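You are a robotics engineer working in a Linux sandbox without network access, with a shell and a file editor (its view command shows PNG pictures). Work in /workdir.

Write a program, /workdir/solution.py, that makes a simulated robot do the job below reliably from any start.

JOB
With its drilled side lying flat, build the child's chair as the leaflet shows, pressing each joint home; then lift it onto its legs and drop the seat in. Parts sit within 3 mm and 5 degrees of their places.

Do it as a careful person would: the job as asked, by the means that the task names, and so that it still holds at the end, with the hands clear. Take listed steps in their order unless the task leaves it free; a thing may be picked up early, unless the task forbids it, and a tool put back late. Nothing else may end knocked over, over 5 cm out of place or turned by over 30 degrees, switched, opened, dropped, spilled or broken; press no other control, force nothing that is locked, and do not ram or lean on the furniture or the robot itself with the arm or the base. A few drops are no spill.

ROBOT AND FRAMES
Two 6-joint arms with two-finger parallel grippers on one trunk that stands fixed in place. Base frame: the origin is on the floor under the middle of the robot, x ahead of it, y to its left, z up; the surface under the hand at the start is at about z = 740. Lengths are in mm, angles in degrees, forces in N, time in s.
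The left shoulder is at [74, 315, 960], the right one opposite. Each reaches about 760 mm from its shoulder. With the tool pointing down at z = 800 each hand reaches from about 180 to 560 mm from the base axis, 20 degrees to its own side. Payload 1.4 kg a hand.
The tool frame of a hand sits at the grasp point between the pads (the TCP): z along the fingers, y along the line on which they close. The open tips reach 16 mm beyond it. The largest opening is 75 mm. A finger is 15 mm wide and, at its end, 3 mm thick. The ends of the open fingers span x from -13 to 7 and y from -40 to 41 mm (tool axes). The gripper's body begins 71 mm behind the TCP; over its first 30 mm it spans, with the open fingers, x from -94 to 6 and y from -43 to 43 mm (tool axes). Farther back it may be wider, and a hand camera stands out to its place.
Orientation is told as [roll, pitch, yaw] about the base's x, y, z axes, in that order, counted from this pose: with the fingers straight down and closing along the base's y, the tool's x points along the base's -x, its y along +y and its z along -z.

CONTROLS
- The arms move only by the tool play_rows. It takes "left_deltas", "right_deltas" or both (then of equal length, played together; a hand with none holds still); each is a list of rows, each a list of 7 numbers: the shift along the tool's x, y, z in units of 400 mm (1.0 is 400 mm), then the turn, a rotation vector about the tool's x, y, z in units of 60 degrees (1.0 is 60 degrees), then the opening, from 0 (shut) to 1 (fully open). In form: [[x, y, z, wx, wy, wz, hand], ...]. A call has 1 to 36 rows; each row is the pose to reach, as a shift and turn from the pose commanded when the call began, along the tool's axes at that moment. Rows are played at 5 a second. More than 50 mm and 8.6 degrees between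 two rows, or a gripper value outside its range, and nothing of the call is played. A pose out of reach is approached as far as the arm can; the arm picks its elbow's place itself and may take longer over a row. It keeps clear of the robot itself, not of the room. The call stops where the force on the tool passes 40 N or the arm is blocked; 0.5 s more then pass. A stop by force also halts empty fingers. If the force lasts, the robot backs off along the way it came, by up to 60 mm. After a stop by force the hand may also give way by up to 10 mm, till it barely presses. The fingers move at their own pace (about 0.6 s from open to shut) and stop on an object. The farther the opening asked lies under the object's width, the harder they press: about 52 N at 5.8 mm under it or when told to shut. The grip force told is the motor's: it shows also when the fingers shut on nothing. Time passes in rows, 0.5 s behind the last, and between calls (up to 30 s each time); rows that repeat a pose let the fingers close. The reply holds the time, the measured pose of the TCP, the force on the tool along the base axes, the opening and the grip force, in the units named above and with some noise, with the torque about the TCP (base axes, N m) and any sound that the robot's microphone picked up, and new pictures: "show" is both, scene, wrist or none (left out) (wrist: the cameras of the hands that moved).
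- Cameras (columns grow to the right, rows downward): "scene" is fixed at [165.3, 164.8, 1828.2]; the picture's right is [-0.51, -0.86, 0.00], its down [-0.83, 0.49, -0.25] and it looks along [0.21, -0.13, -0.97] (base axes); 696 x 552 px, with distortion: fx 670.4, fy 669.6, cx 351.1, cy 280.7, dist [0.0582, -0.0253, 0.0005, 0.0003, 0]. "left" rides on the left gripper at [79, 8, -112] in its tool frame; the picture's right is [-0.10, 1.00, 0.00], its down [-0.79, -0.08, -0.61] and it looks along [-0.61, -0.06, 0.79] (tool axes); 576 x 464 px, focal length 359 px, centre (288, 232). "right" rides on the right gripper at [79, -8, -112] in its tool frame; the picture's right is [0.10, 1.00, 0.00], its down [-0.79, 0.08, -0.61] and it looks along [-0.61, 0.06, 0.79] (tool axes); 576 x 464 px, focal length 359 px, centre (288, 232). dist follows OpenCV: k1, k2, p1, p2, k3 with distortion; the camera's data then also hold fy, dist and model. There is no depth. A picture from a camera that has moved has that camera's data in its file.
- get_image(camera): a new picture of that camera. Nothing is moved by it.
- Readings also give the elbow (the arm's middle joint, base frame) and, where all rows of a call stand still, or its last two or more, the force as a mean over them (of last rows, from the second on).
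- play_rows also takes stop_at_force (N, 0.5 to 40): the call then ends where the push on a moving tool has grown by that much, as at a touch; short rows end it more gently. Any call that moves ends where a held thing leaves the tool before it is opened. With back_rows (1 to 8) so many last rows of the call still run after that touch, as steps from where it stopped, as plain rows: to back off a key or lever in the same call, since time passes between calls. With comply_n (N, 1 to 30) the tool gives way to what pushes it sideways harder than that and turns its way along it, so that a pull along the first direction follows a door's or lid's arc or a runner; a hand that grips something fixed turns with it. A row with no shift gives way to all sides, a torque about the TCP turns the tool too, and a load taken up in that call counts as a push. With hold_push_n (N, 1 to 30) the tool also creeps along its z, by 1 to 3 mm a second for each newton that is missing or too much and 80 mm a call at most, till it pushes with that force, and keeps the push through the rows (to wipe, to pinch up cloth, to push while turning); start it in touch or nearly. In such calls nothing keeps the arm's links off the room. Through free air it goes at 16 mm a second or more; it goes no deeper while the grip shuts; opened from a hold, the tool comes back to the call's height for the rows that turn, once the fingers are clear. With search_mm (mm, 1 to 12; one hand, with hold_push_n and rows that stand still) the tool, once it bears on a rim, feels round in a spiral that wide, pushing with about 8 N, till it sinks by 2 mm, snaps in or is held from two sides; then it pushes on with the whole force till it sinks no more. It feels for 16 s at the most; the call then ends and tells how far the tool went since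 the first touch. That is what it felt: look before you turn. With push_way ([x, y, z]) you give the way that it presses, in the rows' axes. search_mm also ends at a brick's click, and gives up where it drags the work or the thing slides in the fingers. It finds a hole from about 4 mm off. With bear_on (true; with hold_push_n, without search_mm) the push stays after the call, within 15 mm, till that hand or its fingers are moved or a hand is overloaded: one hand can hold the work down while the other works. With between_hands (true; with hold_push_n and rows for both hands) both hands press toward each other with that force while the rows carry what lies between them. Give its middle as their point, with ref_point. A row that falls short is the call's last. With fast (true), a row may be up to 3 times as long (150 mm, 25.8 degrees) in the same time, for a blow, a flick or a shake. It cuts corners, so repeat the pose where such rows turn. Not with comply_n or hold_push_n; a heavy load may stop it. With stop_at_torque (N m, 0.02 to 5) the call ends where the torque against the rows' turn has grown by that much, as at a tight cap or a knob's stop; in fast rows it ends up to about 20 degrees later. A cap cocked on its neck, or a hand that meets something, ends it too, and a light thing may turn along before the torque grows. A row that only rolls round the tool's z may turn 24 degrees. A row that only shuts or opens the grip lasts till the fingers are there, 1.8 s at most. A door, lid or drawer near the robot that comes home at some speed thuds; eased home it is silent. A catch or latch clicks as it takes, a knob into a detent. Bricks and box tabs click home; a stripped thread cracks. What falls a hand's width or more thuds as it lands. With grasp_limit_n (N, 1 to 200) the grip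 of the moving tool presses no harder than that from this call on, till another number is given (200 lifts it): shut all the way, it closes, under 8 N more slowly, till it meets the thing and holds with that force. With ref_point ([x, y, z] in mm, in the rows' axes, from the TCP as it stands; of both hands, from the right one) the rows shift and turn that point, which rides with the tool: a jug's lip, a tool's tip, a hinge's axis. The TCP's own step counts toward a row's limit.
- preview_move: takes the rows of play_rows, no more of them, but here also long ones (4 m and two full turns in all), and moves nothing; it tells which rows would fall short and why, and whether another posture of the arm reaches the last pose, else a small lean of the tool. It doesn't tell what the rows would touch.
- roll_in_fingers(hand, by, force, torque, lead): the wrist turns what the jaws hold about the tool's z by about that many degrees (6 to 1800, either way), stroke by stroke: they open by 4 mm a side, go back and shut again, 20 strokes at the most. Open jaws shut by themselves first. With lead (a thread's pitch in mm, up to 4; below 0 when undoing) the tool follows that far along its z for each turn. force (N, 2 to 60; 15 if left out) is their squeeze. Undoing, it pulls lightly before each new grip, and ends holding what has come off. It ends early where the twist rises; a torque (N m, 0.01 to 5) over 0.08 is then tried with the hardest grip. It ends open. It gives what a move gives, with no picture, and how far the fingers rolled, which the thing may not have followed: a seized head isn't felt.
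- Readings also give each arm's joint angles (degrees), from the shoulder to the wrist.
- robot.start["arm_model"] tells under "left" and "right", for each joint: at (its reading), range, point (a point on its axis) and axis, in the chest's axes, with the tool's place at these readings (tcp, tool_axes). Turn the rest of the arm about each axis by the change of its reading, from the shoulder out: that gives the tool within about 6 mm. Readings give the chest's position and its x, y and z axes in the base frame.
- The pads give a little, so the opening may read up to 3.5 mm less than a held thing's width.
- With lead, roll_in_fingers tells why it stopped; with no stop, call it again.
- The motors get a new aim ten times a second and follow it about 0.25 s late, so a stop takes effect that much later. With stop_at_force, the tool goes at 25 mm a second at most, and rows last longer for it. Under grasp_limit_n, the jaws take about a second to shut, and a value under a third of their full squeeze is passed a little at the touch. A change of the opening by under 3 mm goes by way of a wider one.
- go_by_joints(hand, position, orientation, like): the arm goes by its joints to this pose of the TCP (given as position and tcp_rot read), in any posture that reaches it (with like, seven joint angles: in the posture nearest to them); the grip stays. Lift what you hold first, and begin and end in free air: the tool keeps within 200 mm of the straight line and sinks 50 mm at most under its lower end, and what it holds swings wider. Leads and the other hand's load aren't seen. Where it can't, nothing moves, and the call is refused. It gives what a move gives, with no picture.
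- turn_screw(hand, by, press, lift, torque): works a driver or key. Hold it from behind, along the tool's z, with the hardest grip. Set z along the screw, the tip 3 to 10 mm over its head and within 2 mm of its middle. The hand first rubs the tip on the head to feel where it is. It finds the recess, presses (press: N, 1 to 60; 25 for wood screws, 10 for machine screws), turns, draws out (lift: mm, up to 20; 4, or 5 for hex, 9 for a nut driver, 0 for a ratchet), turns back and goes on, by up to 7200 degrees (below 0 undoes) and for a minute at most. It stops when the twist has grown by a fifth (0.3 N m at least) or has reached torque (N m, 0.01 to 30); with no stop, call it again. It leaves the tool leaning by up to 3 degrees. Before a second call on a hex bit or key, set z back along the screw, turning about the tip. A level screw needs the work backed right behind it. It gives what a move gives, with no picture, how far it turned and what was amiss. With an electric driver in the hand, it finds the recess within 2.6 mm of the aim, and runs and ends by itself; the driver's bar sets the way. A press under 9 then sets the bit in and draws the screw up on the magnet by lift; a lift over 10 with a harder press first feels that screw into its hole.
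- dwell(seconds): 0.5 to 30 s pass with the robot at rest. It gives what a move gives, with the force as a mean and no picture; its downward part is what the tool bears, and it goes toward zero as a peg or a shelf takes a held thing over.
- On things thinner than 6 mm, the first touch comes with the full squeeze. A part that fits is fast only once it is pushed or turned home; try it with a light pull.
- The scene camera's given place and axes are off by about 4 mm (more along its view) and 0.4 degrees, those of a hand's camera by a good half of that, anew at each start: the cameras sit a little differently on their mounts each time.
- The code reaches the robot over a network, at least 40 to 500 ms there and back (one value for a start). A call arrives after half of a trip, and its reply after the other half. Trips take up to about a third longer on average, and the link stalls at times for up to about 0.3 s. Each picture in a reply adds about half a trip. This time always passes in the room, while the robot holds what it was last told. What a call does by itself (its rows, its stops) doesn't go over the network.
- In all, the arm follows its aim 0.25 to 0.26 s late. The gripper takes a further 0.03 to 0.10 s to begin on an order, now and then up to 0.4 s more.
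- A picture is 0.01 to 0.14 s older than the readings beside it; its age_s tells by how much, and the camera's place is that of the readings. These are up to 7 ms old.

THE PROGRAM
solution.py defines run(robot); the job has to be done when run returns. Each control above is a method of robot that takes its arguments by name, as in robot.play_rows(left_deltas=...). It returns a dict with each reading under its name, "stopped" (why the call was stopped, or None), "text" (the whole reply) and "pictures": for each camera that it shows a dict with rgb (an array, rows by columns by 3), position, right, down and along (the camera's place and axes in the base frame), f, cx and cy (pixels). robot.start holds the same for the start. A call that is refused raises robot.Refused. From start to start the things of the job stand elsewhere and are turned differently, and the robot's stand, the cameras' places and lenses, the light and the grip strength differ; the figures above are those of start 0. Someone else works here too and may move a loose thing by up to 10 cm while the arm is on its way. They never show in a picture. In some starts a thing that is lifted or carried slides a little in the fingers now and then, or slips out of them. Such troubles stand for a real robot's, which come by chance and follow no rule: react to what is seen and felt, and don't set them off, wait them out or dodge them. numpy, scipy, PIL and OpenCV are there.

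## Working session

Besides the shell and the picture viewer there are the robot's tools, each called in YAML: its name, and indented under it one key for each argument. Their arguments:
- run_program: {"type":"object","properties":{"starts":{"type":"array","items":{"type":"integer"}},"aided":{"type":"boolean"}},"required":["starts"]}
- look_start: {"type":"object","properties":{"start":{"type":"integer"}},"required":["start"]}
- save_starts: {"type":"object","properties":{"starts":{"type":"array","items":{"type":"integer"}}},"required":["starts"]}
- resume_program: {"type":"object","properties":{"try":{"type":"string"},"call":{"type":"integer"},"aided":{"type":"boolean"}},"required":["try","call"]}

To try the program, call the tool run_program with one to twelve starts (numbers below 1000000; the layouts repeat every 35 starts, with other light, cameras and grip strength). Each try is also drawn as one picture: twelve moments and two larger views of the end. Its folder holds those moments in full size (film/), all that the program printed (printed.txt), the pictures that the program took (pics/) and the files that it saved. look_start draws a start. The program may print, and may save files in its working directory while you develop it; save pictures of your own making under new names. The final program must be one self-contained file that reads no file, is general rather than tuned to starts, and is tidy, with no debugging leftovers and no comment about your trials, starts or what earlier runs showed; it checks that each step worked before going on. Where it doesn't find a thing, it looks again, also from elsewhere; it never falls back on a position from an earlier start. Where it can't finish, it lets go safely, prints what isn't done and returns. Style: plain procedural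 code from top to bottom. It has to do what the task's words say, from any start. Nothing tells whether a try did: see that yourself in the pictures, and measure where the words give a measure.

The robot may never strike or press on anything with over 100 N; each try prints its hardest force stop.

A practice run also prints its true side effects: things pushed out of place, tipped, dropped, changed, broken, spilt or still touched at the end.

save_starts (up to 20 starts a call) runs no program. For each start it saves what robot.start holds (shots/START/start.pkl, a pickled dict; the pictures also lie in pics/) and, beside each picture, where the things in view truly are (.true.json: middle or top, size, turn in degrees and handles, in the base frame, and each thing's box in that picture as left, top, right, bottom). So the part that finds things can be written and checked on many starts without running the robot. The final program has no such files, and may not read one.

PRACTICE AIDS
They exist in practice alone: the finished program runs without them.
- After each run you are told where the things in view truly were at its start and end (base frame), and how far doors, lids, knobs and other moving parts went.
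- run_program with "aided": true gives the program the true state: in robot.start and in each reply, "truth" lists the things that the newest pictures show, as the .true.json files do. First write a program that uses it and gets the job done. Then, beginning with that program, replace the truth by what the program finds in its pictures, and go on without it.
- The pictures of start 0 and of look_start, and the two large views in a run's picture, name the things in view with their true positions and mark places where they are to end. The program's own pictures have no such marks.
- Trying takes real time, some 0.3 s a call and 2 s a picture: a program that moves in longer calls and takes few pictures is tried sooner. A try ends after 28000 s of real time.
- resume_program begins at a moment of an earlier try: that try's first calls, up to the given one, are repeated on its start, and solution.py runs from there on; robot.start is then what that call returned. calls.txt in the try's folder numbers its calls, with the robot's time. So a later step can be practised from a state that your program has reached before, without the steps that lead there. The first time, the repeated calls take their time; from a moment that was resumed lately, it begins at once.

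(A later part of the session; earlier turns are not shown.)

```bash
cd /workdir && cat src/c_belief.py src/d_vision.py
```

```text
# ---------------------------------------------------------------- what is known

THINGS = {}
ARMS = {}
LENSES = {}
BELIEF = {"mean": np.zeros(0), "cov": np.zeros((0, 0))}
NO_BURDEN = (np.zeros(3), 0.0)
WOBBLE = np.array([0.06, 0.04, 0.05, 0.12, 0.1, 0.1]) * DEG


def spread(mm, degrees):
    return np.r_[np.broadcast_to(mm, 3), np.broadcast_to(degrees, 3) * DEG]


def lying(mm, degrees):
    return spread((mm, mm, 0.1), (0.03, 0.03, degrees))


def add_unknowns(sigma):
    n = len(BELIEF["mean"])
    BELIEF["mean"] = np.pad(BELIEF["mean"], (0, len(sigma)))
    BELIEF["cov"] = np.pad(BELIEF["cov"], (0, len(sigma)))
    BELIEF["cov"][n:, n:] = np.diag(np.square(sigma))
    return slice(n, n + len(sigma))


def true_joints(hand, q, slack=0.0):
    return q + error_terms(hand, q, slack) @ BELIEF["mean"][ARMS[hand]["at"]]


def where(name):
    """The pose in the base frame of a thing, a hand or a camera."""
    if name is None:
        return np.eye(4)
    if name in ARMS:
        arm = ARMS[name]
        return where(name + " base") @ forward(name, arm["q"] + arm["terms"] @ BELIEF["mean"][arm["at"]])
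    thing = THINGS[name]
    return where(thing["parent"]) @ thing["T"] @ twist(BELIEF["mean"][thing["at"]])


def sensitivity(name):
    """How a pose moves, about the base's origin, with each unknown."""
    if name is None:
        return np.zeros((6, len(BELIEF["mean"])))
    if name in ARMS:
        arm = ARMS[name]
        J = sensitivity(name + " base")
        frames = chain(name, arm["q"] + arm["terms"] @ BELIEF["mean"][arm["at"]])
        J[:, arm["at"]] += adjoint(where(name + " base")) @ screws(frames) @ arm["terms"]
        return J
    J = sensitivity(THINGS[name]["parent"])
    J[:, THINGS[name]["at"]] += adjoint(where(name))
    return J


def loosen(name, sigma, frame=None):
    """Allows for an unknown motion of a thing, along and about the axes of a frame."""
    T, at = where(name), THINGS[name]["at"]
    A = adjoint(inv(T) @ (shift(*T[:3, 3]) if frame is None else frame)) * sigma
    BELIEF["cov"][at, at] += A @ A.T


def put(name, T, sigma, parent=None, solids=()):
    """Enters a thing at a pose relative to its parent, forgetting where it was."""
    if name not in THINGS:
        THINGS[name] = {"at": add_unknowns(np.zeros(6)), "solids": solids}
    at = THINGS[name]["at"]
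    THINGS[name].update(T=T, parent=parent, lost=False, suspect=False)
    BELIEF["mean"][at] = BELIEF["cov"][at] = BELIEF["cov"][:, at] = 0
    loosen(name, sigma)


def attach(name, parent):
    """From now on the thing moves with this parent."""
    T, thing = where(name), THINGS[name]
    A = adjoint(inv(T)) @ (sensitivity(name) - sensitivity(parent))
    BELIEF["cov"][thing["at"]] = A @ BELIEF["cov"]
    BELIEF["cov"][:, thing["at"]] = BELIEF["cov"] @ A.T
    thing.update(T=inv(where(parent)) @ T, parent=parent)


def relabel(name, S):
    """Turns the frame of a symmetric thing within the thing."""
    A, at = adjoint(inv(S)), THINGS[name]["at"]
    BELIEF["cov"][at] = A @ BELIEF["cov"][at]
    BELIEF["cov"][:, at] = BELIEF["cov"][:, at] @ A.T
    THINGS[name]["T"] = THINGS[name]["T"] @ S


def doubt(name, other, point):
    """The standard deviations of a point of one thing relative to another, along the base's axes."""
    J = (adjoint(shift(*-point)) @ (sensitivity(name) - sensitivity(other)))[:3]
    return np.sqrt(np.abs(np.diag(J @ BELIEF["cov"] @ J.T)))


def rides_on(name, carrier):
    while name in THINGS and name != carrier:
        name = THINGS[name]["parent"]
    return name == carrier


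def is_dowel(name):
    return THINGS[name]["solids"] is DOWEL


def bodies():
    return [name for name, thing in THINGS.items() if thing["solids"] and not thing["lost"]]


def parts_known():
    return [name for name in bodies() if THINGS[name]["solids"][0]["colour"] != OTHER]


def arm_shapes(hand, q, gap):
    """The (pose, solids) pairs of an arm at these true joint angles; the gripper's body comes first."""
    base = where(hand + " base")
    frames = [base @ T for T in chain(hand, q)]
    return [(frames[k], LINKS[k]) for k in (6, 3, 2, 1)] + fingers(frames[6], gap)


def present_arm(hand):
    arm = ARMS[hand]
    return arm_shapes(hand, arm["q"] + arm["terms"] @ BELIEF["mean"][arm["at"]], arm["gap"])


def joints_for(hand, T):
    """The joint readings at which the tool truly has this pose."""
    q = inverse(hand, inv(where(hand + " base")) @ T)
    return 2 * q - true_joints(hand, q)


def read_pose(reply, hand):
    R = Rotation.from_euler("xyz", reply[hand + "_tcp_rot"], degrees=True).as_matrix()
    return pose(R @ rot(1, np.pi), reply[hand + "_position"])


def take_readings(reply):
    for hand, arm in ARMS.items():
        q = inverse(hand, read_pose(reply, hand))
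        moved = q - arm["q"]
        keep = np.exp(-np.abs(moved).max() / (15 * DEG)) * (0.8 if np.abs(moved).max() > 0.3 * DEG else 0.97)
        last = slice(arm["at"].stop - 6, arm["at"].stop)
        BELIEF["mean"][last] *= keep
        BELIEF["cov"][last] *= keep
        BELIEF["cov"][:, last] *= keep
        BELIEF["cov"][last, last] += np.diag(WOBBLE ** 2) * (1 - keep ** 2)
        slack = np.clip(arm["slack"] - moved / (0.13 * DEG), -1, 1)
        arm.update(q=q, slack=slack, terms=error_terms(hand, q, slack), gap=reply[hand + "_finger_gap"],
                   force=np.array(reply.get(hand + "_mean force", reply[hand + "_force"])))


def begin_belief(start):
    scene = start["pictures"]["scene"]
    axes = Rotation.from_matrix(np.transpose([scene["right"], scene["down"], scene["along"]])).as_matrix()
    put("scene camera", pose(axes, scene["position"]), spread(5, 0.4))
    put("trunk", np.eye(4), np.zeros(6), solids=TRUNK)
    for hand in SIDE:
        q = inverse(hand, read_pose(start, hand))
        sigma = np.r_[1, 1, 1, 2.5, 2.5, 2.5, 0, 0.06, 0.06, 0.4, 0.4, 0.4, [0.08] * 6, [0.25] * 6] * DEG
        at = add_unknowns(np.r_[sigma, WOBBLE])
        BELIEF["mean"][at][12:18] = np.array([0.13, 0, 0, 0.1, 0.05, 0.05]) * DEG
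        ARMS[hand] = {"at": at, "q": q, "aim": q, "slack": np.zeros(6), "bias": np.zeros(6), "opening": 75.0,
                      "holds": None, "adrift": False, "burden": NO_BURDEN}
        put(hand + " base", np.eye(4), np.zeros(6))
        loosen(hand + " base", spread(6, (0.5, 0.5, 0.1)), shift(*shoulder(hand)))
    take_readings(start)
    for hand in SIDE:
        put(hand + " camera", camera_mount(hand), spread(2.3, 0.15), hand)
    for camera in ("scene", "left", "right"):
        LENSES[camera] = {"at": add_unknowns([0.002, 0.4, 0.3]), "mat": None}


# ---------------------------------------------------------------- seeing

FINGER_EDGES = np.array([[(7, 2.93, 9.2), (7, 6.51, -10.82)], [(7, 9.23, -18.48), (7, 21.17, -46.93)],
                         [(-44.2, 1.48, -30.29), (-26.27, 0.25, -10.71)]])
FINGER_SHADOW = 18
SEARCH_STAGES = (((1.3, 7), (0.5, 5)), ((0.6, 5), (0.25, 4), (0.1, 3)))


def above(x, limit, softness):
    return 0.5 + 0.5 * np.tanh((x - limit) / softness)


def sorted_pixels(camera, rgb):
    """Sorts the pixels by their colour relative to the green mat's."""
    logs = np.log(cv2.GaussianBlur(rgb.astype(np.float32), (0, 0), 0.9) + 6)
    tones = np.dstack([logs.mean(2), logs[..., 0] - logs[..., 1], logs[..., 1] - logs[..., 2]])
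    lens, few = LENSES[camera], tones[::3, ::3].reshape(-1, 3)
    if lens["mat"] is None:
        green = few[(few[:, 2] - few[:, 1] > 0.22) & (few[:, 2] > -0.02)]
    else:
        green = few[(np.abs(few - lens["mat"]) < (0.7, 0.05, 0.06)).all(1)]
    if len(green) > 1500 or lens["mat"] is None:
        lens["mat"] = np.r_[np.percentile(green[:, 0], 60), np.median(green[:, 1:], axis=0)]
    light, red, yellow = np.moveaxis(tones - lens["mat"].astype(np.float32), 2, 0)
    mat = (1 - above(red, 0.085, 0.04)) * above(light, -1.05, 0.15)
    pale = above(red + yellow, 0.23, 0.06) * (1 - mat) * above(light, -0.95, 0.15)
    dark = (1 - mat) * (1 - pale) * above(-light, 0.5, 0.15)
    dull = np.maximum(dark, 0.55 * (1 - mat) * (1 - pale) * above(-light, -0.15, 0.15))
    wood = pale * above(red + yellow, 0.37, 0.04)
    return {"rgb": rgb, "kinds": np.dstack([1 - mat, dark, pale, wood, dull]), "green": (mat > 0.5) & (np.abs(yellow) < 0.1)}


def make_view(camera, picture):
    view = {"camera": camera, "f": np.array([picture["f"], picture.get("fy", picture["f"])]),
            "dist": picture.get("dist", np.zeros(5)), "centre": np.array([picture["cx"], picture["cy"]]) - 0.5,
            "T": where(camera + " camera"), **sorted_pixels(camera, picture["rgb"])}
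    rows, columns = view["rgb"].shape[:2]
    pixels = np.dstack(np.meshgrid(np.arange(3.5, columns, 8), np.arange(3.5, rows, 8)))
    rays = np.dstack([(pixels - view["centre"]) / view["f"], np.ones(pixels.shape[:2])])
    rays[..., :2] += (pixels - project(view, rays)) / view["f"]
    robot = present_arm("left") + present_arm("right") + [(np.eye(4), TRUNK)]
    met = np.isfinite(cast(robot, view["T"][:3, 3], rays.reshape(-1, 3) @ view["T"][:3, :3].T)[0])
    view["hidden"] = cv2.resize(grown(met.reshape(rays.shape[:2]), 1).astype(np.uint8), (columns, rows)) > 0
    return view


def project(view, points):
    x, y = points[..., 0] / points[..., 2], points[..., 1] / points[..., 2]
    k1, k2, p1, p2, k3 = view["dist"]
    r = x * x + y * y
    s = 1 + r * (k1 + r * (k2 + r * k3)) + BELIEF["mean"][LENSES[view["camera"]]["at"]][0]
    return view["centre"] + view["f"] * np.stack([x * s + 2 * p1 * x * y + p2 * (r + 2 * x * x),
                                                  y * s + p1 * (r + 2 * y * y) + 2 * p2 * x * y], -1)


def in_picture(view, points):
    ahead = (points[..., 2] > 60) & (np.abs(points[..., :2]).max(-1) < points[..., 2])
    pixels = project(view, np.where(ahead[..., None], points, 1))
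    return ahead & (pixels > 5).all(-1) & (pixels < np.array(view["rgb"].shape[1::-1]) - 6).all(-1), pixels


def sample(image, pixels):
    return cv2.remap(image, pixels.astype(np.float32), None, cv2.INTER_LINEAR, borderMode=cv2.BORDER_REPLICATE)


def cast(shapes, eye, rays):
    """For each ray: at what multiple of its length it first meets a solid, and that solid's colour."""
    depth, colour = np.full(len(rays), np.inf), np.full(len(rays), MAT)
    units = rays / np.linalg.norm(rays, axis=1)[:, None]
    for T, solids in shapes:
        local_eye = apply(inv(T), eye)
        for s in solids:
            to = apply(T, s["middle"]) - eye
            beside = to @ to - s["radius"] ** 2
            near = np.flatnonzero(units @ to > np.sqrt(beside)) if beside > 0 else np.arange(len(rays))
            rate = (s["planes"][:, :3] @ T[:3, :3].T) @ rays[near].T + 1e-12
            t = -(s["planes"][:, :3] @ local_eye + s["planes"][:, 3])[:, None] / rate
            enter, leave = np.where(rate < 0, t, -np.inf).max(0), np.where(rate > 0, t, np.inf).min(0)
            hit = (enter < leave) & (enter > 0) & (enter < depth[near])
            depth[near[hit]], colour[near[hit]] = enter[hit], s["colour"]
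    return depth, colour


def edge_points(name, eye, focal):
    """Rows of point, direction, colour and weight along the edges of a thing that face the eye.
    A dark face that is seen edge on mirrors what is behind it, so its edges are left out."""
    rows = []
    for s in THINGS[name]["solids"]:
        if s["colour"] == OTHER:
            continue
        heights = (s["planes"][:, :3] @ eye + s["planes"][:, 3])[s["edges"][:, 2:]]
        facing = (heights > 0).sum(1) * ~((heights > 0) & (heights < 12) & (s["colour"] == DARK)).any(1)
        p, q = s["corners"][s["edges"][(facing == 1) | (facing == 2) & (len(s["planes"]) == 6), :2].T]
        length = np.linalg.norm(q - p, axis=1)
        pixels = length * focal / np.maximum(np.linalg.norm((p + q) / 2 - eye, axis=1), 120)
        counts = (pixels / np.clip(pixels / 12, 3, 7)).astype(int) + 1
        k = np.repeat(np.arange(len(p)), counts)
        t = (np.arange(len(k)) - (np.cumsum(counts) - counts)[k] + 0.5) / counts[k]
        t /= t + (1 - t) * np.clip(np.linalg.norm(q - eye, axis=1) / np.linalg.norm(p - eye, axis=1), 0.4, 2.5)[k]
        rows.append(np.c_[p[k] + t[:, None] * (q - p)[k], ((q - p) / length[:, None])[k], np.full(len(k), s["colour"]),
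                          (np.minimum(pixels / 8, np.sqrt(pixels / 8)) / counts)[k]])
    return np.vstack(rows)


def outline(view, names):
    """The points of these things at which the picture should show a change of colour."""
    camera = where(view["camera"] + " camera")
    rows = []
    for k, name in enumerate(names):
        M = inv(camera) @ where(name)
        E = edge_points(name, inv(M)[:3, 3], view["f"][0])
        if is_dowel(name) and THINGS[name]["parent"] in ARMS:
            E = E[apply(THINGS[name]["T"], E[:, :3])[:, 2] > FINGER_SHADOW]
        rows.append(np.c_[apply(M, E[:, :3]), E[:, 3:6] @ M[:3, :3].T, E[:, 6:], np.full(len(E), k)])
    E = np.vstack(rows)
    E = E[in_picture(view, E[:, :3])[0]]
    X = E[:, :3]
    pixels = project(view, X)
    normals = (project(view, X + E[:, 3:6]) - pixels)[:, ::-1] * (1, -1)
    normals /= np.linalg.norm(normals, axis=1)[:, None] + 1e-9
    aside = np.pad(normals, ((0, 0), (0, 1))) * X[:, 2:] / view["f"][0]
    rays = np.vstack([X + k * aside for k in (0, -3, -0.2, 0.2, 3, -6, 6)]) @ camera[:3, :3].T
    shapes = [(where(n), THINGS[n]["solids"]) for n in bodies() if n != "room"] + present_arm("left") + present_arm("right")
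    depth, colour = (a.reshape(7, -1) for a in cast(shapes, camera[:3, 3], rays))
    own = colour == E[:, 6]
    beyond = np.where(own[2], colour[3], colour[2])
    good = ((depth[0] > 1 - 0.5 / X[:, 2]) & (colour[1] == colour[2]) & (colour[3] == colour[4]) & (own[2] != own[3])
            & (colour != OTHER).all(0) & ((E[:, 6] != CARD) | (beyond == MAT)))
    normals[own[3]] *= -1
    kind = np.where(E[:, 6] == DARK, 4, np.where(beyond == CARD, 3, 2))
    found = {"X": X, "pixels": pixels, "normals": normals, "kind": kind, "weight": E[:, 7], "owner": E[:, 8].astype(int)}
    return {key: value[good] for key, value in found.items()}


def pixel_rates(view, X, ways):
    """How far points move in the picture, along the given ways, with a small motion in the camera's frame."""
    g = np.c_[ways, -(ways * X[:, :2]).sum(1) / X[:, 2]] * view["f"][0] / X[:, 2:]
    return np.c_[g, np.cross(X, g)]


def find_edges(view, pixels, normals, kind, reach):
    """How far along each normal the colour kind ends, and whether such an end was found."""
    t = np.arange(-2 * reach - 8, 2 * reach + 9) / 2
    lines = pixels[:, None] + t[:, None] * normals[:, None]
    along, each = (normals[:, ::-1] * (1, -1))[:, None], np.arange(len(pixels))
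    own = sample(view["kinds"], lines)[each, :, kind]
    rgb = view["rgb"].astype(np.float32)
    rgb = np.mean([sample(rgb, lines + k * along) for k in (-1.5, -0.5, 0.5, 1.5)], axis=0)
    fit = own[:, 3:-13] * (1 - own[:, 13:-3])
    slope = np.linalg.norm(rgb[:, 10:-6] - rgb[:, 6:-10], axis=2)
    slope = np.minimum(slope / (slope * (fit > 0.3) + 1e-3).max(1)[:, None], 1)
    best = (np.minimum(fit, 0.5) * (0.5 + slope) * (1 - 0.3 * (t[8:-8] / reach) ** 2)).argmax(1)
    around = rgb[each[:, None], best[:, None] + np.arange(17)]
    change = around[:, 12:15].mean(1) - around[:, 2:5].mean(1)
    steep = np.einsum("ntc,nc->nt", around[:, 4:-2] - around[:, 2:-4], change)
    steep = np.maximum(steep - 0.3 * steep.max(1)[:, None], 0)
    return t[best + 8] + steep @ np.arange(-2.5, 3, 0.5) / (steep.sum(1) + 1e-9), fit[each, best] > 0.3


def rough_match(view, line, root, unsure, stages):
    """Tries random changes of the unknowns, root @ z, and gives the z whose outline fits best."""
    some = np.argsort(RANDOM.random(len(unsure)) / np.minimum(unsure, 5) ** 2)[:220]
    X, pixels, normals, kind, owner, weight = (line[key][some] for key in ("X", "pixels", "normals", "kind", "owner", "weight"))
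    motion = root[:-3].reshape(-1, 6, root.shape[1])[owner]
    rates = np.stack([np.einsum("ni,nij->jn", pixel_rates(view, X, np.tile(way, (len(X), 1))), motion)
                      for way in np.eye(2)], -1)
    best, each = np.zeros((1, root.shape[1])), np.arange(len(X))
    for width, step in stages:
        tries = np.repeat(best, 1500 // len(best), axis=0)
        tries = np.vstack([best, tries + width * RANDOM.normal(size=tries.shape) * RANDOM.uniform(0.2, 1.3, (len(tries), 1))])
        at = pixels + np.tensordot(tries, rates, 1)
        inside, outside = (sample(view["kinds"], at + s * step * normals)[:, each, kind] for s in (-1, 1))
        best = tries[np.argsort(-(inside * (1 - outside)) @ weight)[:12]]
    return best[0]


def match(view, names):
    """Fits the unknowns to a picture. Gives the new mean and covariance, for each thing in sight the
    share of its outline that was found, and the things that took a random search. The belief is left as it was."""
    prior, cov = BELIEF["mean"].copy(), BELIEF["cov"]
    camera, lens = view["camera"] + " camera", LENSES[view["camera"]]["at"]
    result, rough = (prior, cov, {}), []
    for round_ in range(9):
        line = outline(view, names)
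        n = len(line["X"])
        if n < 6:
            break
        into, own = adjoint(inv(where(camera))), sensitivity(camera)
        G = np.vstack([into @ (sensitivity(name) - own) for name in names] + [np.eye(len(prior))[lens]])
        S = G @ cov @ G.T
        A = np.zeros((n, len(G)))
        A[np.arange(n)[:, None], 6 * line["owner"][:, None] + np.arange(6)] = pixel_rates(view, line["X"], line["normals"])
        A[:, -3:] = np.c_[((line["pixels"] - view["centre"]) * line["normals"]).sum(1), line["kind"] == 4, line["kind"] < 4]
        unsure = np.sqrt(((A @ S) * A).sum(1))
        if round_ == 0:
            reach = int(np.clip(3 * np.sort(unsure)[-4] + 2, 4, 14))
            rough = [name for k, name in enumerate(names) if (unsure[line["owner"] == k] > 5).sum() > 3]
        if rough and round_ < 2:
            values, vectors = np.linalg.eigh(S)
            values, vectors = values[values > 1e-11], vectors[:, values > 1e-11]
            z = rough_match(view, line, vectors * np.sqrt(values), unsure, SEARCH_STAGES[round_])
            BELIEF["mean"] = BELIEF["mean"] + cov @ G.T @ (vectors / np.sqrt(values)) @ z
            continue
        offsets, found = find_edges(view, line["pixels"], line["normals"], line["kind"], reach)
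        offsets -= A[:, -2:] @ BELIEF["mean"][lens][1:]
        misfit, total = offsets, offsets + A @ G @ (BELIEF["mean"] - prior)
        noise = np.hypot(0.45, 0.15 * view["f"][0] / line["X"][:, 2])
        for k in range(8):
            w = found * line["weight"] / noise ** 2 / (1 + (misfit / np.maximum(reach / 1.5 ** k, 1.5 * noise)) ** 2) ** 2
            H = A.T @ (A * w[:, None])
            gain = np.linalg.inv(np.eye(len(S)) + H @ S)
            pull = gain @ (A.T @ (w * total))
            misfit = total - A @ S @ pull
        BELIEF["mean"] = prior + cov @ G.T @ pull
        hits = found & (np.abs(misfit) < 2.5 * noise)
        result = (BELIEF["mean"], cov - cov @ G.T @ gain @ H @ G @ cov,
                  {name: np.r_[hits[line["owner"] == k], 1, 1].mean() for k, name in enumerate(names) if (line["owner"] == k).sum() >= 6})
        moved = np.percentile(np.abs(offsets - misfit), 98)
        if reach <= 4 and moved < 2:
            break
        reach = int(np.clip(2 * moved, max(reach // 2, 3), reach))
    BELIEF["mean"] = prior
    return *result, rough


def best_match(view, names):
    """Tries again where a fit that hangs on chance leaves something unexplained."""
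    fits = [match(view, names)]
    while len(fits) < 3 and any(fits[-1][2].get(name, 0) < 0.75 for name in fits[-1][3]):
        fits.append(match(view, names))
    return max(fits, key=lambda fit: sum(share - 0.5 for share in fit[2].values()))[:3]


def adopt(mean, cov):
    BELIEF.update(mean=mean, cov=(cov + cov.T) / 2)
    for thing in THINGS.values():
        thing["T"] = thing["T"] @ twist(mean[thing["at"]])
        mean[thing["at"]] = 0


def track(view, names=None):
    """Learns from the things that the picture shows about where they are expected.
    Gives the share of each one's outline that was found."""
    names, shares = names or parts_known(), {}
    while names:
        mean, cov, seen = best_match(view, names)
        shares.update(seen)
        poor = [name for name in seen if seen[name] < 0.5]
        if all(is_dowel(name) and THINGS[name]["parent"] not in ARMS for name in poor) and len(poor) < len(seen):
            adopt(mean, cov)
            break
        names = [name for name in seen if name not in poor and not (is_dowel(name) and THINGS[name]["parent"] in poor)]
    view["T"] = where(view["camera"] + " camera")
    for name in shares:
        THINGS[name]["suspect"] |= shares[name] < 0.15 and THINGS[name]["parent"] is None
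    trace_view(view, shares)  #DEV
    return shares


def sight_fingers(view):
    """Finds how a hand's camera sits on its mount from the outline of the fingers."""
    hand = view["camera"]
    prior, cov, at = BELIEF["mean"].copy(), BELIEF["cov"], THINGS[hand + " camera"]["at"]
    lines = np.array([(np.linspace(a, b, 12)[::s] + (0, ARMS[hand]["gap"] / 2, 0)) * (1, s, 1)
                      for s in (-1, 1) for a, b in FINGER_EDGES])
    for reach in (18, 12, 8, 5, 3, 3):
        X = apply(inv(where(hand + " camera")) @ where(hand), lines)
        pixels = project(view, X)
        normals = np.repeat((pixels[:, -1] - pixels[:, 0])[:, ::-1] * (1, -1), 12, axis=0)
        normals /= np.linalg.norm(normals, axis=1)[:, None]
        offsets, found = find_edges(view, pixels.reshape(-1, 2), normals, np.zeros(len(normals), int), reach)
        A = -pixel_rates(view, X.reshape(-1, 3), normals)[found]
        noise = np.diag(0.6 * (1 + (offsets[found] * 4 / reach) ** 2))
        gain = cov[:, at] @ A.T @ np.linalg.inv(A @ cov[at, at] @ A.T + noise)
        BELIEF["mean"] = prior + gain @ (offsets[found] + A @ BELIEF["mean"][at])
    if (found & (np.abs(offsets) < 0.7)).sum() >= 30:
        adopt(BELIEF["mean"], cov - gain @ A @ cov[at])
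        return True
    BELIEF["mean"] = prior
    return False
```

```bash
cd /workdir && cat src/d_zfind.py src/e_motion.py
```

```text
# ---------------------------------------------------------------- finding things

GRID = np.stack(np.meshgrid(np.arange(100, 1000, 2.0), np.arange(-760, 660, 2.0), indexing="ij"), -1)


def silhouette(view, shapes):
    """Which pixels of a view the shapes cover."""
    image = np.zeros(view["rgb"].shape[:2], np.uint8)
    back = inv(view["T"])
    for T, solids in shapes:
        for s in solids:
            X = apply(back @ T, s["corners"])
            if (np.abs(X[:, :2]).max(1) > 1.1 * X[:, 2]).any():
                X = apply(back @ T, s["points"])
                X = X[np.abs(X[:, :2]).max(1) < 1.1 * X[:, 2]]
            if len(X):
                cv2.fillConvexPoly(image, cv2.convexHull(np.round(project(view, X) * 16).astype(np.int32)), 1, shift=4)
    return image


def grown(mask, cells):
    return cv2.dilate(mask.astype(np.uint8), np.ones((2 * cells + 1,) * 2)) > 0


def evidence(view, name, colour):
    """For each pixel: above 0 if it has this colour and no other thing explains it, below 0 on bare mat."""
    others = [(where(n), [s for s in THINGS[n]["solids"] if s["colour"] != OTHER and min(s["colour"], PALE) == colour])
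              for n in bodies() if not rides_on(n, name)]
    bare = cv2.erode(1 - view["kinds"][..., 0], np.ones((3, 3)))
    return -2 * bare + view["kinds"][..., colour] * ~grown(silhouette(view, others), 2)


def slice_at(view, layer, height):
    """A picture layer carried onto a level plane, and where the view sees that plane."""
    seen, pixels = in_picture(view, apply(inv(view["T"]), np.dstack([GRID, np.full(GRID.shape[:2], height)])))
    return sample(layer, pixels), seen & (sample(view["hidden"].astype(np.uint8), pixels) == 0)


def footprint(shapes, size=GRID.shape[:2], origin=GRID[0, 0]):
    """The shapes from above, drawn on a grid of 2 mm."""
    image = np.zeros(size, np.uint8)
    for T, solids in shapes:
        for s in solids:
            cells = (apply(T, s["corners"])[:, 1::-1] - origin[::-1]) / 2
            cv2.fillConvexPoly(image, cv2.convexHull(np.round(cells * 16).astype(np.int32)), 1, shift=4)
    return image > 0


def likely_poses(views, parts, rest, turn, allowed):
    """Scores and poses at which a thing may lie that rests in the pose rest, turned by up to turn."""
    corners = apply(rest, np.vstack([s["corners"] for solids, _ in parts for s in solids]))
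    maps = []
    for _, layers in parts:
        values, seen = zip(*(slice_at(view, layer, corners[:, 2].max() - 3) for view, layer in zip(views, layers)))
        maps.append(((np.array(values) * seen).sum(0) / np.maximum(np.sum(seen, axis=0), 1)).astype(np.float32))
    half = int(np.linalg.norm(corners[:, :2], axis=1).max() / 2) + 6
    best, best_yaw = np.zeros(GRID.shape[:2], np.float32), np.zeros(GRID.shape[:2])
    for yaw in np.arange(0, turn, max(3 * DEG, 3 / half)):
        score = 0
        for (solids, _), values in zip(parts, maps):
            body = footprint([(pose(rot(2, yaw)) @ rest, solids)], (2 * half + 1,) * 2, np.full(2, -2.0 * half))
            rim = grown(body, 4) & ~body
            kernel = (body / body.sum() - 0.4 * rim / rim.sum()) / len(parts)
            score = score + cv2.filter2D(values, -1, kernel.astype(np.float32)) * allowed
        best_yaw[score > best] = yaw
        best = np.maximum(best, score)
    poses, least = [], max(0.3, 0.7 * best.max())
    while best.max() > least and len(poses) < 5:
        cell = np.unravel_index(best.argmax(), best.shape)
        poses.append((best[cell], pose(rot(2, best_yaw[cell]), (*GRID[cell], 0)) @ rest))
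        best[np.linalg.norm(GRID - GRID[cell], axis=2) < 30] = 0
        best[footprint([(poses[-1][1], solids) for solids, _ in parts])] = 0
    return poses


def covered(views, parts, T):
    """The evidence that a thing covers in the views, and how many pixels that is."""
    total = np.zeros(2)
    for solids, layers in parts:
        for view, layer in zip(views, layers):
            mask = silhouette(view, [(T, solids)]) & ~view["hidden"]
            total += np.array([cv2.mean(layer, mask)[0], 1]) * cv2.countNonZero(mask)
    return total


def best_fit(views, name, rests, turn, allowed, tilt=0):
    """The pose, out of those that the rests give, in which a thing explains the views best, or None."""
    solids = [s for s in THINGS[name]["solids"] if s["colour"] != OTHER][:1 if name == "tray" else 4]
    parts = [([s for s in solids if min(s["colour"], PALE) == colour], [evidence(view, name, colour) for view in views])
             for colour in {min(s["colour"], PALE) for s in solids}]
    size = max(s["radius"] for s in solids)
    fits = []
    for rest in rests:
        for promise, T in likely_poses(views, parts, rest, turn, allowed):
            score = covered(views, parts, T)
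            for step in np.geomspace(10, 1, 250 if tilt else 120):
                v = RANDOM.normal(size=6) * (1, 1, tilt, tilt / size, tilt / size, 1 / size) * step * RANDOM.integers(0, 2, 6)
                other = pose(twist(v)[:3, :3] @ T[:3, :3], T[:3, 3] + v[:3])
                score, T = max((score, T), (covered(views, parts, other), other), key=lambda pair: pair[0][0])
            note('    cand', name, T[:3, 3], heading(T) / DEG, promise, score[0], score[0] / (score[1] + 1))  #DEV
            if score[0] > (0.3, 0.6)[len(solids) > 1] * score[1] + 10:
                fits.append((promise * score[0] ** 2 / score[1], T))
    return max(fits, key=lambda fit: fit[0])[1] if fits else None


def ways_to_fall(T):
    """The poses in which the chair may come to rest on the table from the pose T, the least turned first."""
    middle, rests = apply(T, (0, 0, 119)), []
    for axis, quarters, height in ((0, 0, 128), (0, 2, 128), (1, -1, 200), (0, 1, 110), (0, -1, 110)):
        M = T[:3, :3] @ rot(axis, -quarters * np.pi / 2)
        R = rot(2, np.arctan2(M[1, 0] - M[0, 1], M[0, 0] + M[1, 1])) @ rot(axis, quarters * np.pi / 2)
        rests += [shift(*middle[:2], TABLE + height) @ S @ pose(R) @ shift(0, 0, -119) for S in turns(3)]
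    return sorted(rests, key=lambda rest: apart(rest, T)[1])


def best_slide(views, T, reach):
    """The score and the pose with which the chair, slid and turned on the table from T, explains the views best."""
    pivot, shapes, layers = apply(T, (0, 0, 119)), [(T @ S, solids) for S, solids in cargo("lower") if solids is not DOWEL], []
    for view, colour in itertools.product(views, (DARK, PALE)):
        marks = np.vstack([apply(S, 0.15 * s["middle"] + 0.85 * s["points"][::9]) for S, solids in shapes for s in solids if s["colour"] == colour])
        rays = marks - view["T"][:3, 3]
        shown = (1 - cast(shapes, view["T"][:3, 3], rays)[0]) * np.linalg.norm(rays, axis=1) < 20
        layers.append((view, marks[shown] - pivot, evidence(view, "lower", colour)))
    best = np.zeros((1, 3))
    for width, count in ((1, 20000), (0.1, 100), (0.03, 100)):
        moves = np.repeat(best, count, axis=0)
        moves += RANDOM.uniform(-width, width, moves.shape) * (reach, reach, reach / 250)
        turnings, score = Rotation.from_rotvec(moves * UP).as_matrix(), 0
        for view, points, layer in layers:
            moved = np.einsum("nij,mj->nmi", turnings, points) + (pivot + moves * (1 - UP))[:, None]
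            seen, pixels = in_picture(view, apply(inv(view["T"]), moved))
            score += (sample(layer * ~view["hidden"], pixels) * seen).sum(1)
        best = moves[np.argsort(-score)[:30]]
    return score.max(), pose(rot(2, best[0, 2]), pivot + best[0] * (1 - UP)) @ shift(*-pivot) @ T


def merged_scene(replies):
    """One scene view out of those of several replies, with the arms left out where possible."""
    rgb = weight = 0
    for reply in replies:
        take_readings(reply)
        view = make_view("scene", reply["pictures"]["scene"])
        shown = ~view["hidden"][..., None] + np.float32(1e-4)
        rgb, weight = rgb + shown * view["rgb"], weight + shown
    return dict(view, hidden=weight[..., 0] < 1, **sorted_pixels("scene", rgb / weight))


def mat_map(views):
    """Where any of the views shows the bare mat."""
    mat = np.zeros(GRID.shape[:2], bool)
    for view in views:
        values, seen = slice_at(view, view["green"].astype(np.float32), TABLE)
        mat |= ~grown(~(seen & (values > 0.5)), 2)
    return grown(mat, 2)


# ---------------------------------------------------------------- keeping clear

REST = {hand: np.array([60 * s, -25, 85, 70, 0, 0]) * DEG for hand, s in SIDE.items()}
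LEVERS = np.array([550, 550, 450, 300, 250, 170])


def placed(shapes):
    """Solids with their poses and bounding boxes, ready for collision tests."""
    pairs = [(T, s) for T, solids in shapes for s in solids]
    corners = [apply(T, s["corners"]) for T, s in pairs]
    return pairs, np.array([c.min(0) for c in corners]).reshape(-1, 3), np.array([c.max(0) for c in corners]).reshape(-1, 3)


def gap_between(these, those, enough):
    """The least distance between two sets of placed solids, if it is under enough."""
    least = enough
    boxes = np.maximum(these[1][:, None] - those[2], those[1] - these[2][:, None]).max(2)
    for i, j in np.argwhere(boxes < enough):
        if boxes[i, j] < least and least > 0:
            (A, a), (B, b) = these[0][i], those[0][j]
            for M, points, planes in ((inv(B) @ A, a["points"], b["planes"]), (inv(A) @ B, b["points"], a["planes"])):
                planes = planes @ M
                least = min(least, (planes[:, :3] @ points.T + planes[:, 3:]).max(0).min())
    return least


def obstacles(hand, ignore="", parked=False, more=()):
    """All that an arm has to keep clear of, with the other arm as it stands or as it is parked."""
    shapes = [(where(n), THINGS[n]["solids"]) for n in bodies() if not rides_on(n, ignore) and not rides_on(n, hand)]
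    other = PARTNER[hand]
    return placed(shapes + list(more) + (arm_shapes(other, REST[other], 0) if parked else present_arm(other)))


def cargo(carrier):
    """What rides on a hand or a part, the part included, in the carrier's frame."""
    back = inv(where(carrier))
    return [(back @ where(n), THINGS[n]["solids"]) for n in bodies() if rides_on(n, carrier)]


def clearance(hand, q, around, enough, load=(), opening=None):
    """How far the arm at these readings, with its load, stays from the obstacles and the table.
    The fingers and the load may come nearer than the rest, so they count as farther off."""
    wrist, tcp = ((T[:3, 3] - shoulder(hand)) @ rot(2, q[0]) for T in chain(hand, q)[5:])
    if leeway(q) < 0 or wrist[0] < 60 or np.linalg.norm(tcp) < 180:
        return -1.0
    shapes = arm_shapes(hand, true_joints(hand, q), ARMS[hand]["gap"] if opening is None else opening)
    carried = [(shapes[0][0] @ T, solids) for T, solids in load]
    least = gap_between(placed(carried), placed(shapes[1:4]), enough) if carried else enough
    if q[2] > 115 * DEG:
        least = gap_between(placed(shapes[:1]), placed(shapes[3:4]), least)
    for mine, grace in ((placed(shapes[:4]), 0), (placed(shapes[4:] + carried), 7)):
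        least = grace + gap_between(mine, around, min(least - grace, mine[1][:, 2].min() - TABLE))
        if least <= grace:
            return -1.0
    return least


def sag(hand, q, point, weight):
    """How far the soft joints give under a weight at a point of the tool's frame."""
    frames = chain(hand, q)
    return torques(frames, apply(frames[6], point), -UP * weight) / STIFFNESS


def overload(hand, q, point, weight):
    """Over 1 where a weight holds the tool so far below its aim that no call may end there."""
    if weight < 4:
        return 0
    return (apart(forward(hand, q), forward(hand, q - sag(hand, q, point, weight))) / MOST_LAG).max()


def wrench(hand, q, point, weight):
    """The torque, in N mm, with which a weight tries to turn between the pads."""
    return abs(np.cross(point, forward(hand, q)[2, :3])[1]) * weight if weight > 2 else 0


def sweep(a, b):
    """About how far the hand moves between two sets of joint angles."""
    return np.linalg.norm((b - a) * LEVERS, axis=-1)


def joint_line(a, b, step):
    return np.linspace(a, b, int(sweep(a, b) / step) + 2)


def connect(start, goal, free, hints, rounds):
    """Grows random trees of free joint angles from both ends till they meet. Gives the way, or None."""
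    trees = [[[start]], [[goal]]]

    def grow(tree, target):
        way = tree[np.argmin(sweep(np.array([way[-1] for way in tree]), target))]
        for q in joint_line(way[-1], target, 20)[1:]:
            if not free(q):
                return way, False
            way = way + [q]
            tree.append(way)
        return way, True

    for k in range(rounds):
        mine, other = trees[k % 2], trees[1 - k % 2]
        target = mine[RANDOM.integers(len(mine))][-1] + RANDOM.normal(size=6) * RANDOM.choice((25, 80, 200)) / LEVERS
        size = len(mine)
        way, _ = grow(mine, np.clip(hints[k] if k < len(hints) else target, LOW + DEG, HIGH - DEG))
        if len(mine) > size:
            back, met = grow(other, way[-1])
            if met:
                return (way + back[-2::-1])[::1 - 2 * (k % 2)]
    return None


def shortened(way, free):
    """The corners that are left of a way when all are cut that can be."""
    way = np.vstack([way[0]] + [joint_line(a, b, 21)[1:] for a, b in zip(way, way[1:])])
    corners = [0]
    while corners[-1] < len(way) - 1:
        i = corners[-1]
        leaps = np.unique(np.geomspace(1, len(way) - 1 - i, 9).round().astype(int))[::-1]
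        corners.append(next(i + n for n in leaps if n == 1 or all(map(free, RANDOM.permutation(joint_line(way[i], way[i + n], 20))))))
    return way[corners]


def find_way(hand, start, goal, around, load, burden, opening):
    """Joint angles to pass through, so that an arm and its load get to the goal without touching; or None."""
    ends = [(q, clearance(hand, q, around, 30, load, opening)) for q in (start, goal)]
    if ends[1][1] < 0:
        return None
    most_wrench = max(100, wrench(hand, start, *burden), wrench(hand, goal, *burden)) + 50

    def free(q):
        need = min([margin] + [room - 2 + margin / 200 * sweep(q, end) for end, room in ends])
        return (wrench(hand, q, *burden) < most_wrench and overload(hand, q, *burden) < 1.4
                and (need <= 0 or clearance(hand, q, around, max(need, 8), load, opening) >= need))

    hints = [inverse(hand, shift(0, 0, height) @ forward(hand, q)) for height in (50, 120, 220) for q in (start, goal)]
    for margin, rounds in ((28, 250), (20, 500), (14, 1500)):
        way = connect(start, goal, free, [goal, start] + hints + [REST[hand]] * 2, rounds)
        if way:
            ways = [shortened(way, free)]
            if len(ways[0]) > 2:
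                ways.append(shortened(ways[0][::-1], free)[::-1])
            return list(min(ways, key=lambda way: (sweep(way[:-1], way[1:]) + 100).sum())[1:])
    return None


def route(hand, goal):
    arm = ARMS[hand]
    way = find_way(hand, np.clip(arm["q"], LOW, HIGH), goal, obstacles(hand), cargo(hand), arm["burden"], max(arm["gap"], arm["opening"]))
    if way is None:
        raise Mishap(f"the {hand} arm finds no free way")
    return way


# ---------------------------------------------------------------- moving

TREMOR = np.array([0.35, 0.75, -0.8, 0.55, -0.5, 0.55]) * DEG
SETTLING_ROWS = 5
HEARD = {"snap": False, "pop": False}


def rows_along(hand, way, pace):
    """Joint aims along a way, at most pace mm apart at the tool, setting off and arriving gently."""
    fine = np.vstack([joint_line(a, b, 20) for a, b in zip(way, way[1:])])
    poses = [forward(hand, q) for q in fine]
    steps = [max(d, a / DEG * 5.8) for d, a in map(apart, poses, poses[1:])]
    gone = np.r_[0, np.cumsum(np.maximum(steps, np.abs(np.diff(fine, axis=0)).max(1) / DEG * 5))]
    n = int(gone[-1] / pace + min(2.5, gone[-1] / 8)) + 1
    speed = np.minimum(np.minimum(np.arange(n), np.arange(n)[::-1]) + 0.6, 2.5)
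    return np.array([np.interp(np.cumsum(speed) / speed.sum() * gone[-1], gone, joint) for joint in fine.T]).T


def play(robot, aims, show="none", **options):
    """Plays joint aims for one hand or both. Gives the last reply; its "short" tells whether it ended early."""
    for hand in aims:
        if ARMS[hand]["adrift"]:
            reset_aim(robot, hand)
    longest = max(len(rows) for rows in aims.values())
    for first in range(0, longest, 36):
        deltas = {}
        for hand, rows in aims.items():
            arm = ARMS[hand]
            part = [rows[min(k, len(rows) - 1)] for k in range(first, min(first + 36, longest))]
            back = inv(forward(hand, arm["aim"]))
            deltas[hand + "_deltas"] = [(untwist(back @ forward(hand, q)) / spread(400, 60)).tolist() + [arm["opening"] / 75]
                                        for q in part]
            arm["aim"] = part[-1]
        reply = robot.play_rows(show=show if first + 36 >= longest else "none", **deltas, **options)
        take_readings(reply)
        for sound in HEARD:
            HEARD[sound] |= sound in reply["text"]
        reply["short"] = bool(reply["stopped"]) or "out of reach" in reply["text"]
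        if reply["short"]:
            for hand in aims:
                ARMS[hand].update(aim=ARMS[hand]["q"] - sag(hand, ARMS[hand]["q"], *ARMS[hand]["burden"]), adrift=True)
            break
    return reply


def aim_at(hand, q):
    """The aim at which the joints come to rest at these readings, under the hand's burden."""
    return np.clip(q + ARMS[hand]["bias"] - sag(hand, q, *ARMS[hand]["burden"]), LOW + np.array([1, 1, -6, 1, 1, 1]) * DEG, HIGH - DEG)


def has_lost(hand):
    arm = ARMS[hand]
    return arm["holds"] and arm["gap"] < arm["width"] - 3


def feel_hold(hand):
    if has_lost(hand):
        raise Mishap(f"{ARMS[hand]['holds']} has slipped out of the fingers")


def reset_aim(robot, hand):
    """Rows count from the commanded pose, which a stop leaves uncertain; this commands it outright."""
    arm = ARMS[hand]
    T = forward(hand, arm["aim"])
    angles = Rotation.from_matrix(T[:3, :3] @ rot(1, -np.pi)).as_euler("xyz", degrees=True)
    with contextlib.suppress(robot.Refused):
        reply = robot.go_by_joints(hand=hand, position=T[:3, 3].tolist(), orientation=angles.tolist())
        take_readings(reply)
        arm["adrift"] = bool(reply["stopped"])


def in_calls(hand, rows):
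    """Cuts aims into calls that end where the load does not overtax the arm, hurrying through where it does."""
    burden = ARMS[hand]["burden"]
    easy = np.array([k + 1 for k, q in enumerate(rows) if overload(hand, q + sag(hand, q, *burden), *burden) < 0.95] + [len(rows)])
    first = 0
    while first < len(rows):
        last = max(easy[easy > first][0], max(easy[easy <= first + 36], default=0))
        places = np.linspace(first - 1, last - 1, min(last - first, 36) + 1)[1:]
        yield np.array([np.interp(places, np.arange(len(rows)), joint) for joint in np.transpose(rows)]).T
        first = last


def travel(robot, hand, goal, show="none"):
    for _ in range(3):
        way, rows = [ARMS[hand]["q"]] + route(hand, goal), [ARMS[hand]["aim"]]
        pace = 38 / (1 + ARMS[hand]["burden"][1] / 5) if ARMS[hand]["holds"] else 44
        for a, b in zip(way, way[1:]):
            rows.extend(rows_along(hand, rows[-1:] + [aim_at(hand, q) for q in joint_line(a, b, 80)[1:]], pace))
        calls = list(in_calls(hand, rows[1:] + rows[-1:] * SETTLING_ROWS * (show != "none")))
        for call in calls:
            reply = play(robot, {hand: call}, show if call is calls[-1] else "none")
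            if reply["short"]:
                break
        else:
            return reply
        feel_hold(hand)
    raise Mishap(f"the {hand} arm is held up on its way")


def park(robot, hand):
    if np.abs(ARMS[hand]["q"] - REST[hand]).max() > 5 * DEG:
        travel(robot, hand, REST[hand])


def straight(hand, T, pace):
    """Aims that take the tool straight to a pose, by about pace mm a row."""
    A = forward(hand, ARMS[hand]["aim"])
    v = untwist(inv(A) @ forward(hand, aim_at(hand, joints_for(hand, T))))
    n = int((np.linalg.norm(v[:3]) + 200 * np.linalg.norm(v[3:])) / pace) + 2
    return [inverse(hand, A @ twist(v * k / n)) for k in range(1, n + 1)]


def trembling(hand, rows):
    """Adds a dying tremor, which works the joints loose from their friction.
    The seat is held in a posture in which the joints offset one another with other signs."""
    tremor = TREMOR * ((1, 1, 1, -1, -1, -1) if ARMS[hand]["holds"] == "seat" else 1)
    sizes = [1.3] * len(rows) + [1.2, 1.1, 1.0, 0.8, 0]
    rows = rows + rows[-1:] * 5
    return [q + tremor * size * (-1) ** (len(rows) - k) for k, (q, size) in enumerate(zip(rows, sizes))]


def glide(robot, hand, T, show="none", pace=14):
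    rows = straight(hand, T, pace)
    return play(robot, {hand: rows + rows[-1:] * (show != "none")}, show)


def ease(robot, hand, T, show="none", learn=0.0, pace=7):
    """Goes straight and exactly to a pose. In free air it may learn from how far off the joints end."""
    goal, learn = joints_for(hand, T), learn * min(1, 0.35 + ARMS[hand]["burden"][1] / 3)
    reply = play(robot, {hand: trembling(hand, straight(hand, T, pace))}, show)
    if not reply["short"]:
        ARMS[hand]["bias"] = np.clip(ARMS[hand]["bias"] + learn * (goal - ARMS[hand]["q"]), -5 * DEG, 5 * DEG)
    note('ease', hand, where(hand)[:3, 3] - T[:3, 3], (ARMS[hand]['q'] - goal) / DEG, 'bias', ARMS[hand]['bias'] / DEG, 'F', ARMS[hand]['force'])  #DEV
    return reply


def stir(robot, hand, T, point, radius):
    """Bears down lightly through a point of the load and feels round a pose in a widening spiral."""
    give = sag(hand, ARMS[hand]["q"], apply(inv(where(hand)), point), 1.8)
    poses = [shift(*rot(2, 0.8 * k)[:, 0] * radius * min(k / 22, (27 - k) / 5)) @ T for k in range(28)]
    play(robot, {hand: trembling(hand, straight(hand, T, 7) + [aim_at(hand, joints_for(hand, P)) + give for P in poses])})


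def set_jaws(robot, hand, opening):
    ARMS[hand]["opening"] = min(opening, 75)
    return play(robot, {hand: [ARMS[hand]["aim"]] * 2})


def press(robot, hand, point, force):
    """Presses straight down through a point that the hand or its load already touches, and lets up again."""
    arm = ARMS[hand]
    rest, give = arm["aim"], sag(hand, arm["q"], apply(inv(where(hand)), point), force)
    rows = list(rows_along(hand, [rest, rest + give / max(1, np.abs(give / MOST_GIVE).max())], 25))
    play(robot, {hand: rows + rows[-1:] * 5})
    felt = arm["force"][2]
    note('press', force, arm['force'], where(hand)[:3, 3])  #DEV
    play(robot, {hand: rows_along(hand, [arm["aim"], rest], 30)})
    return felt
```

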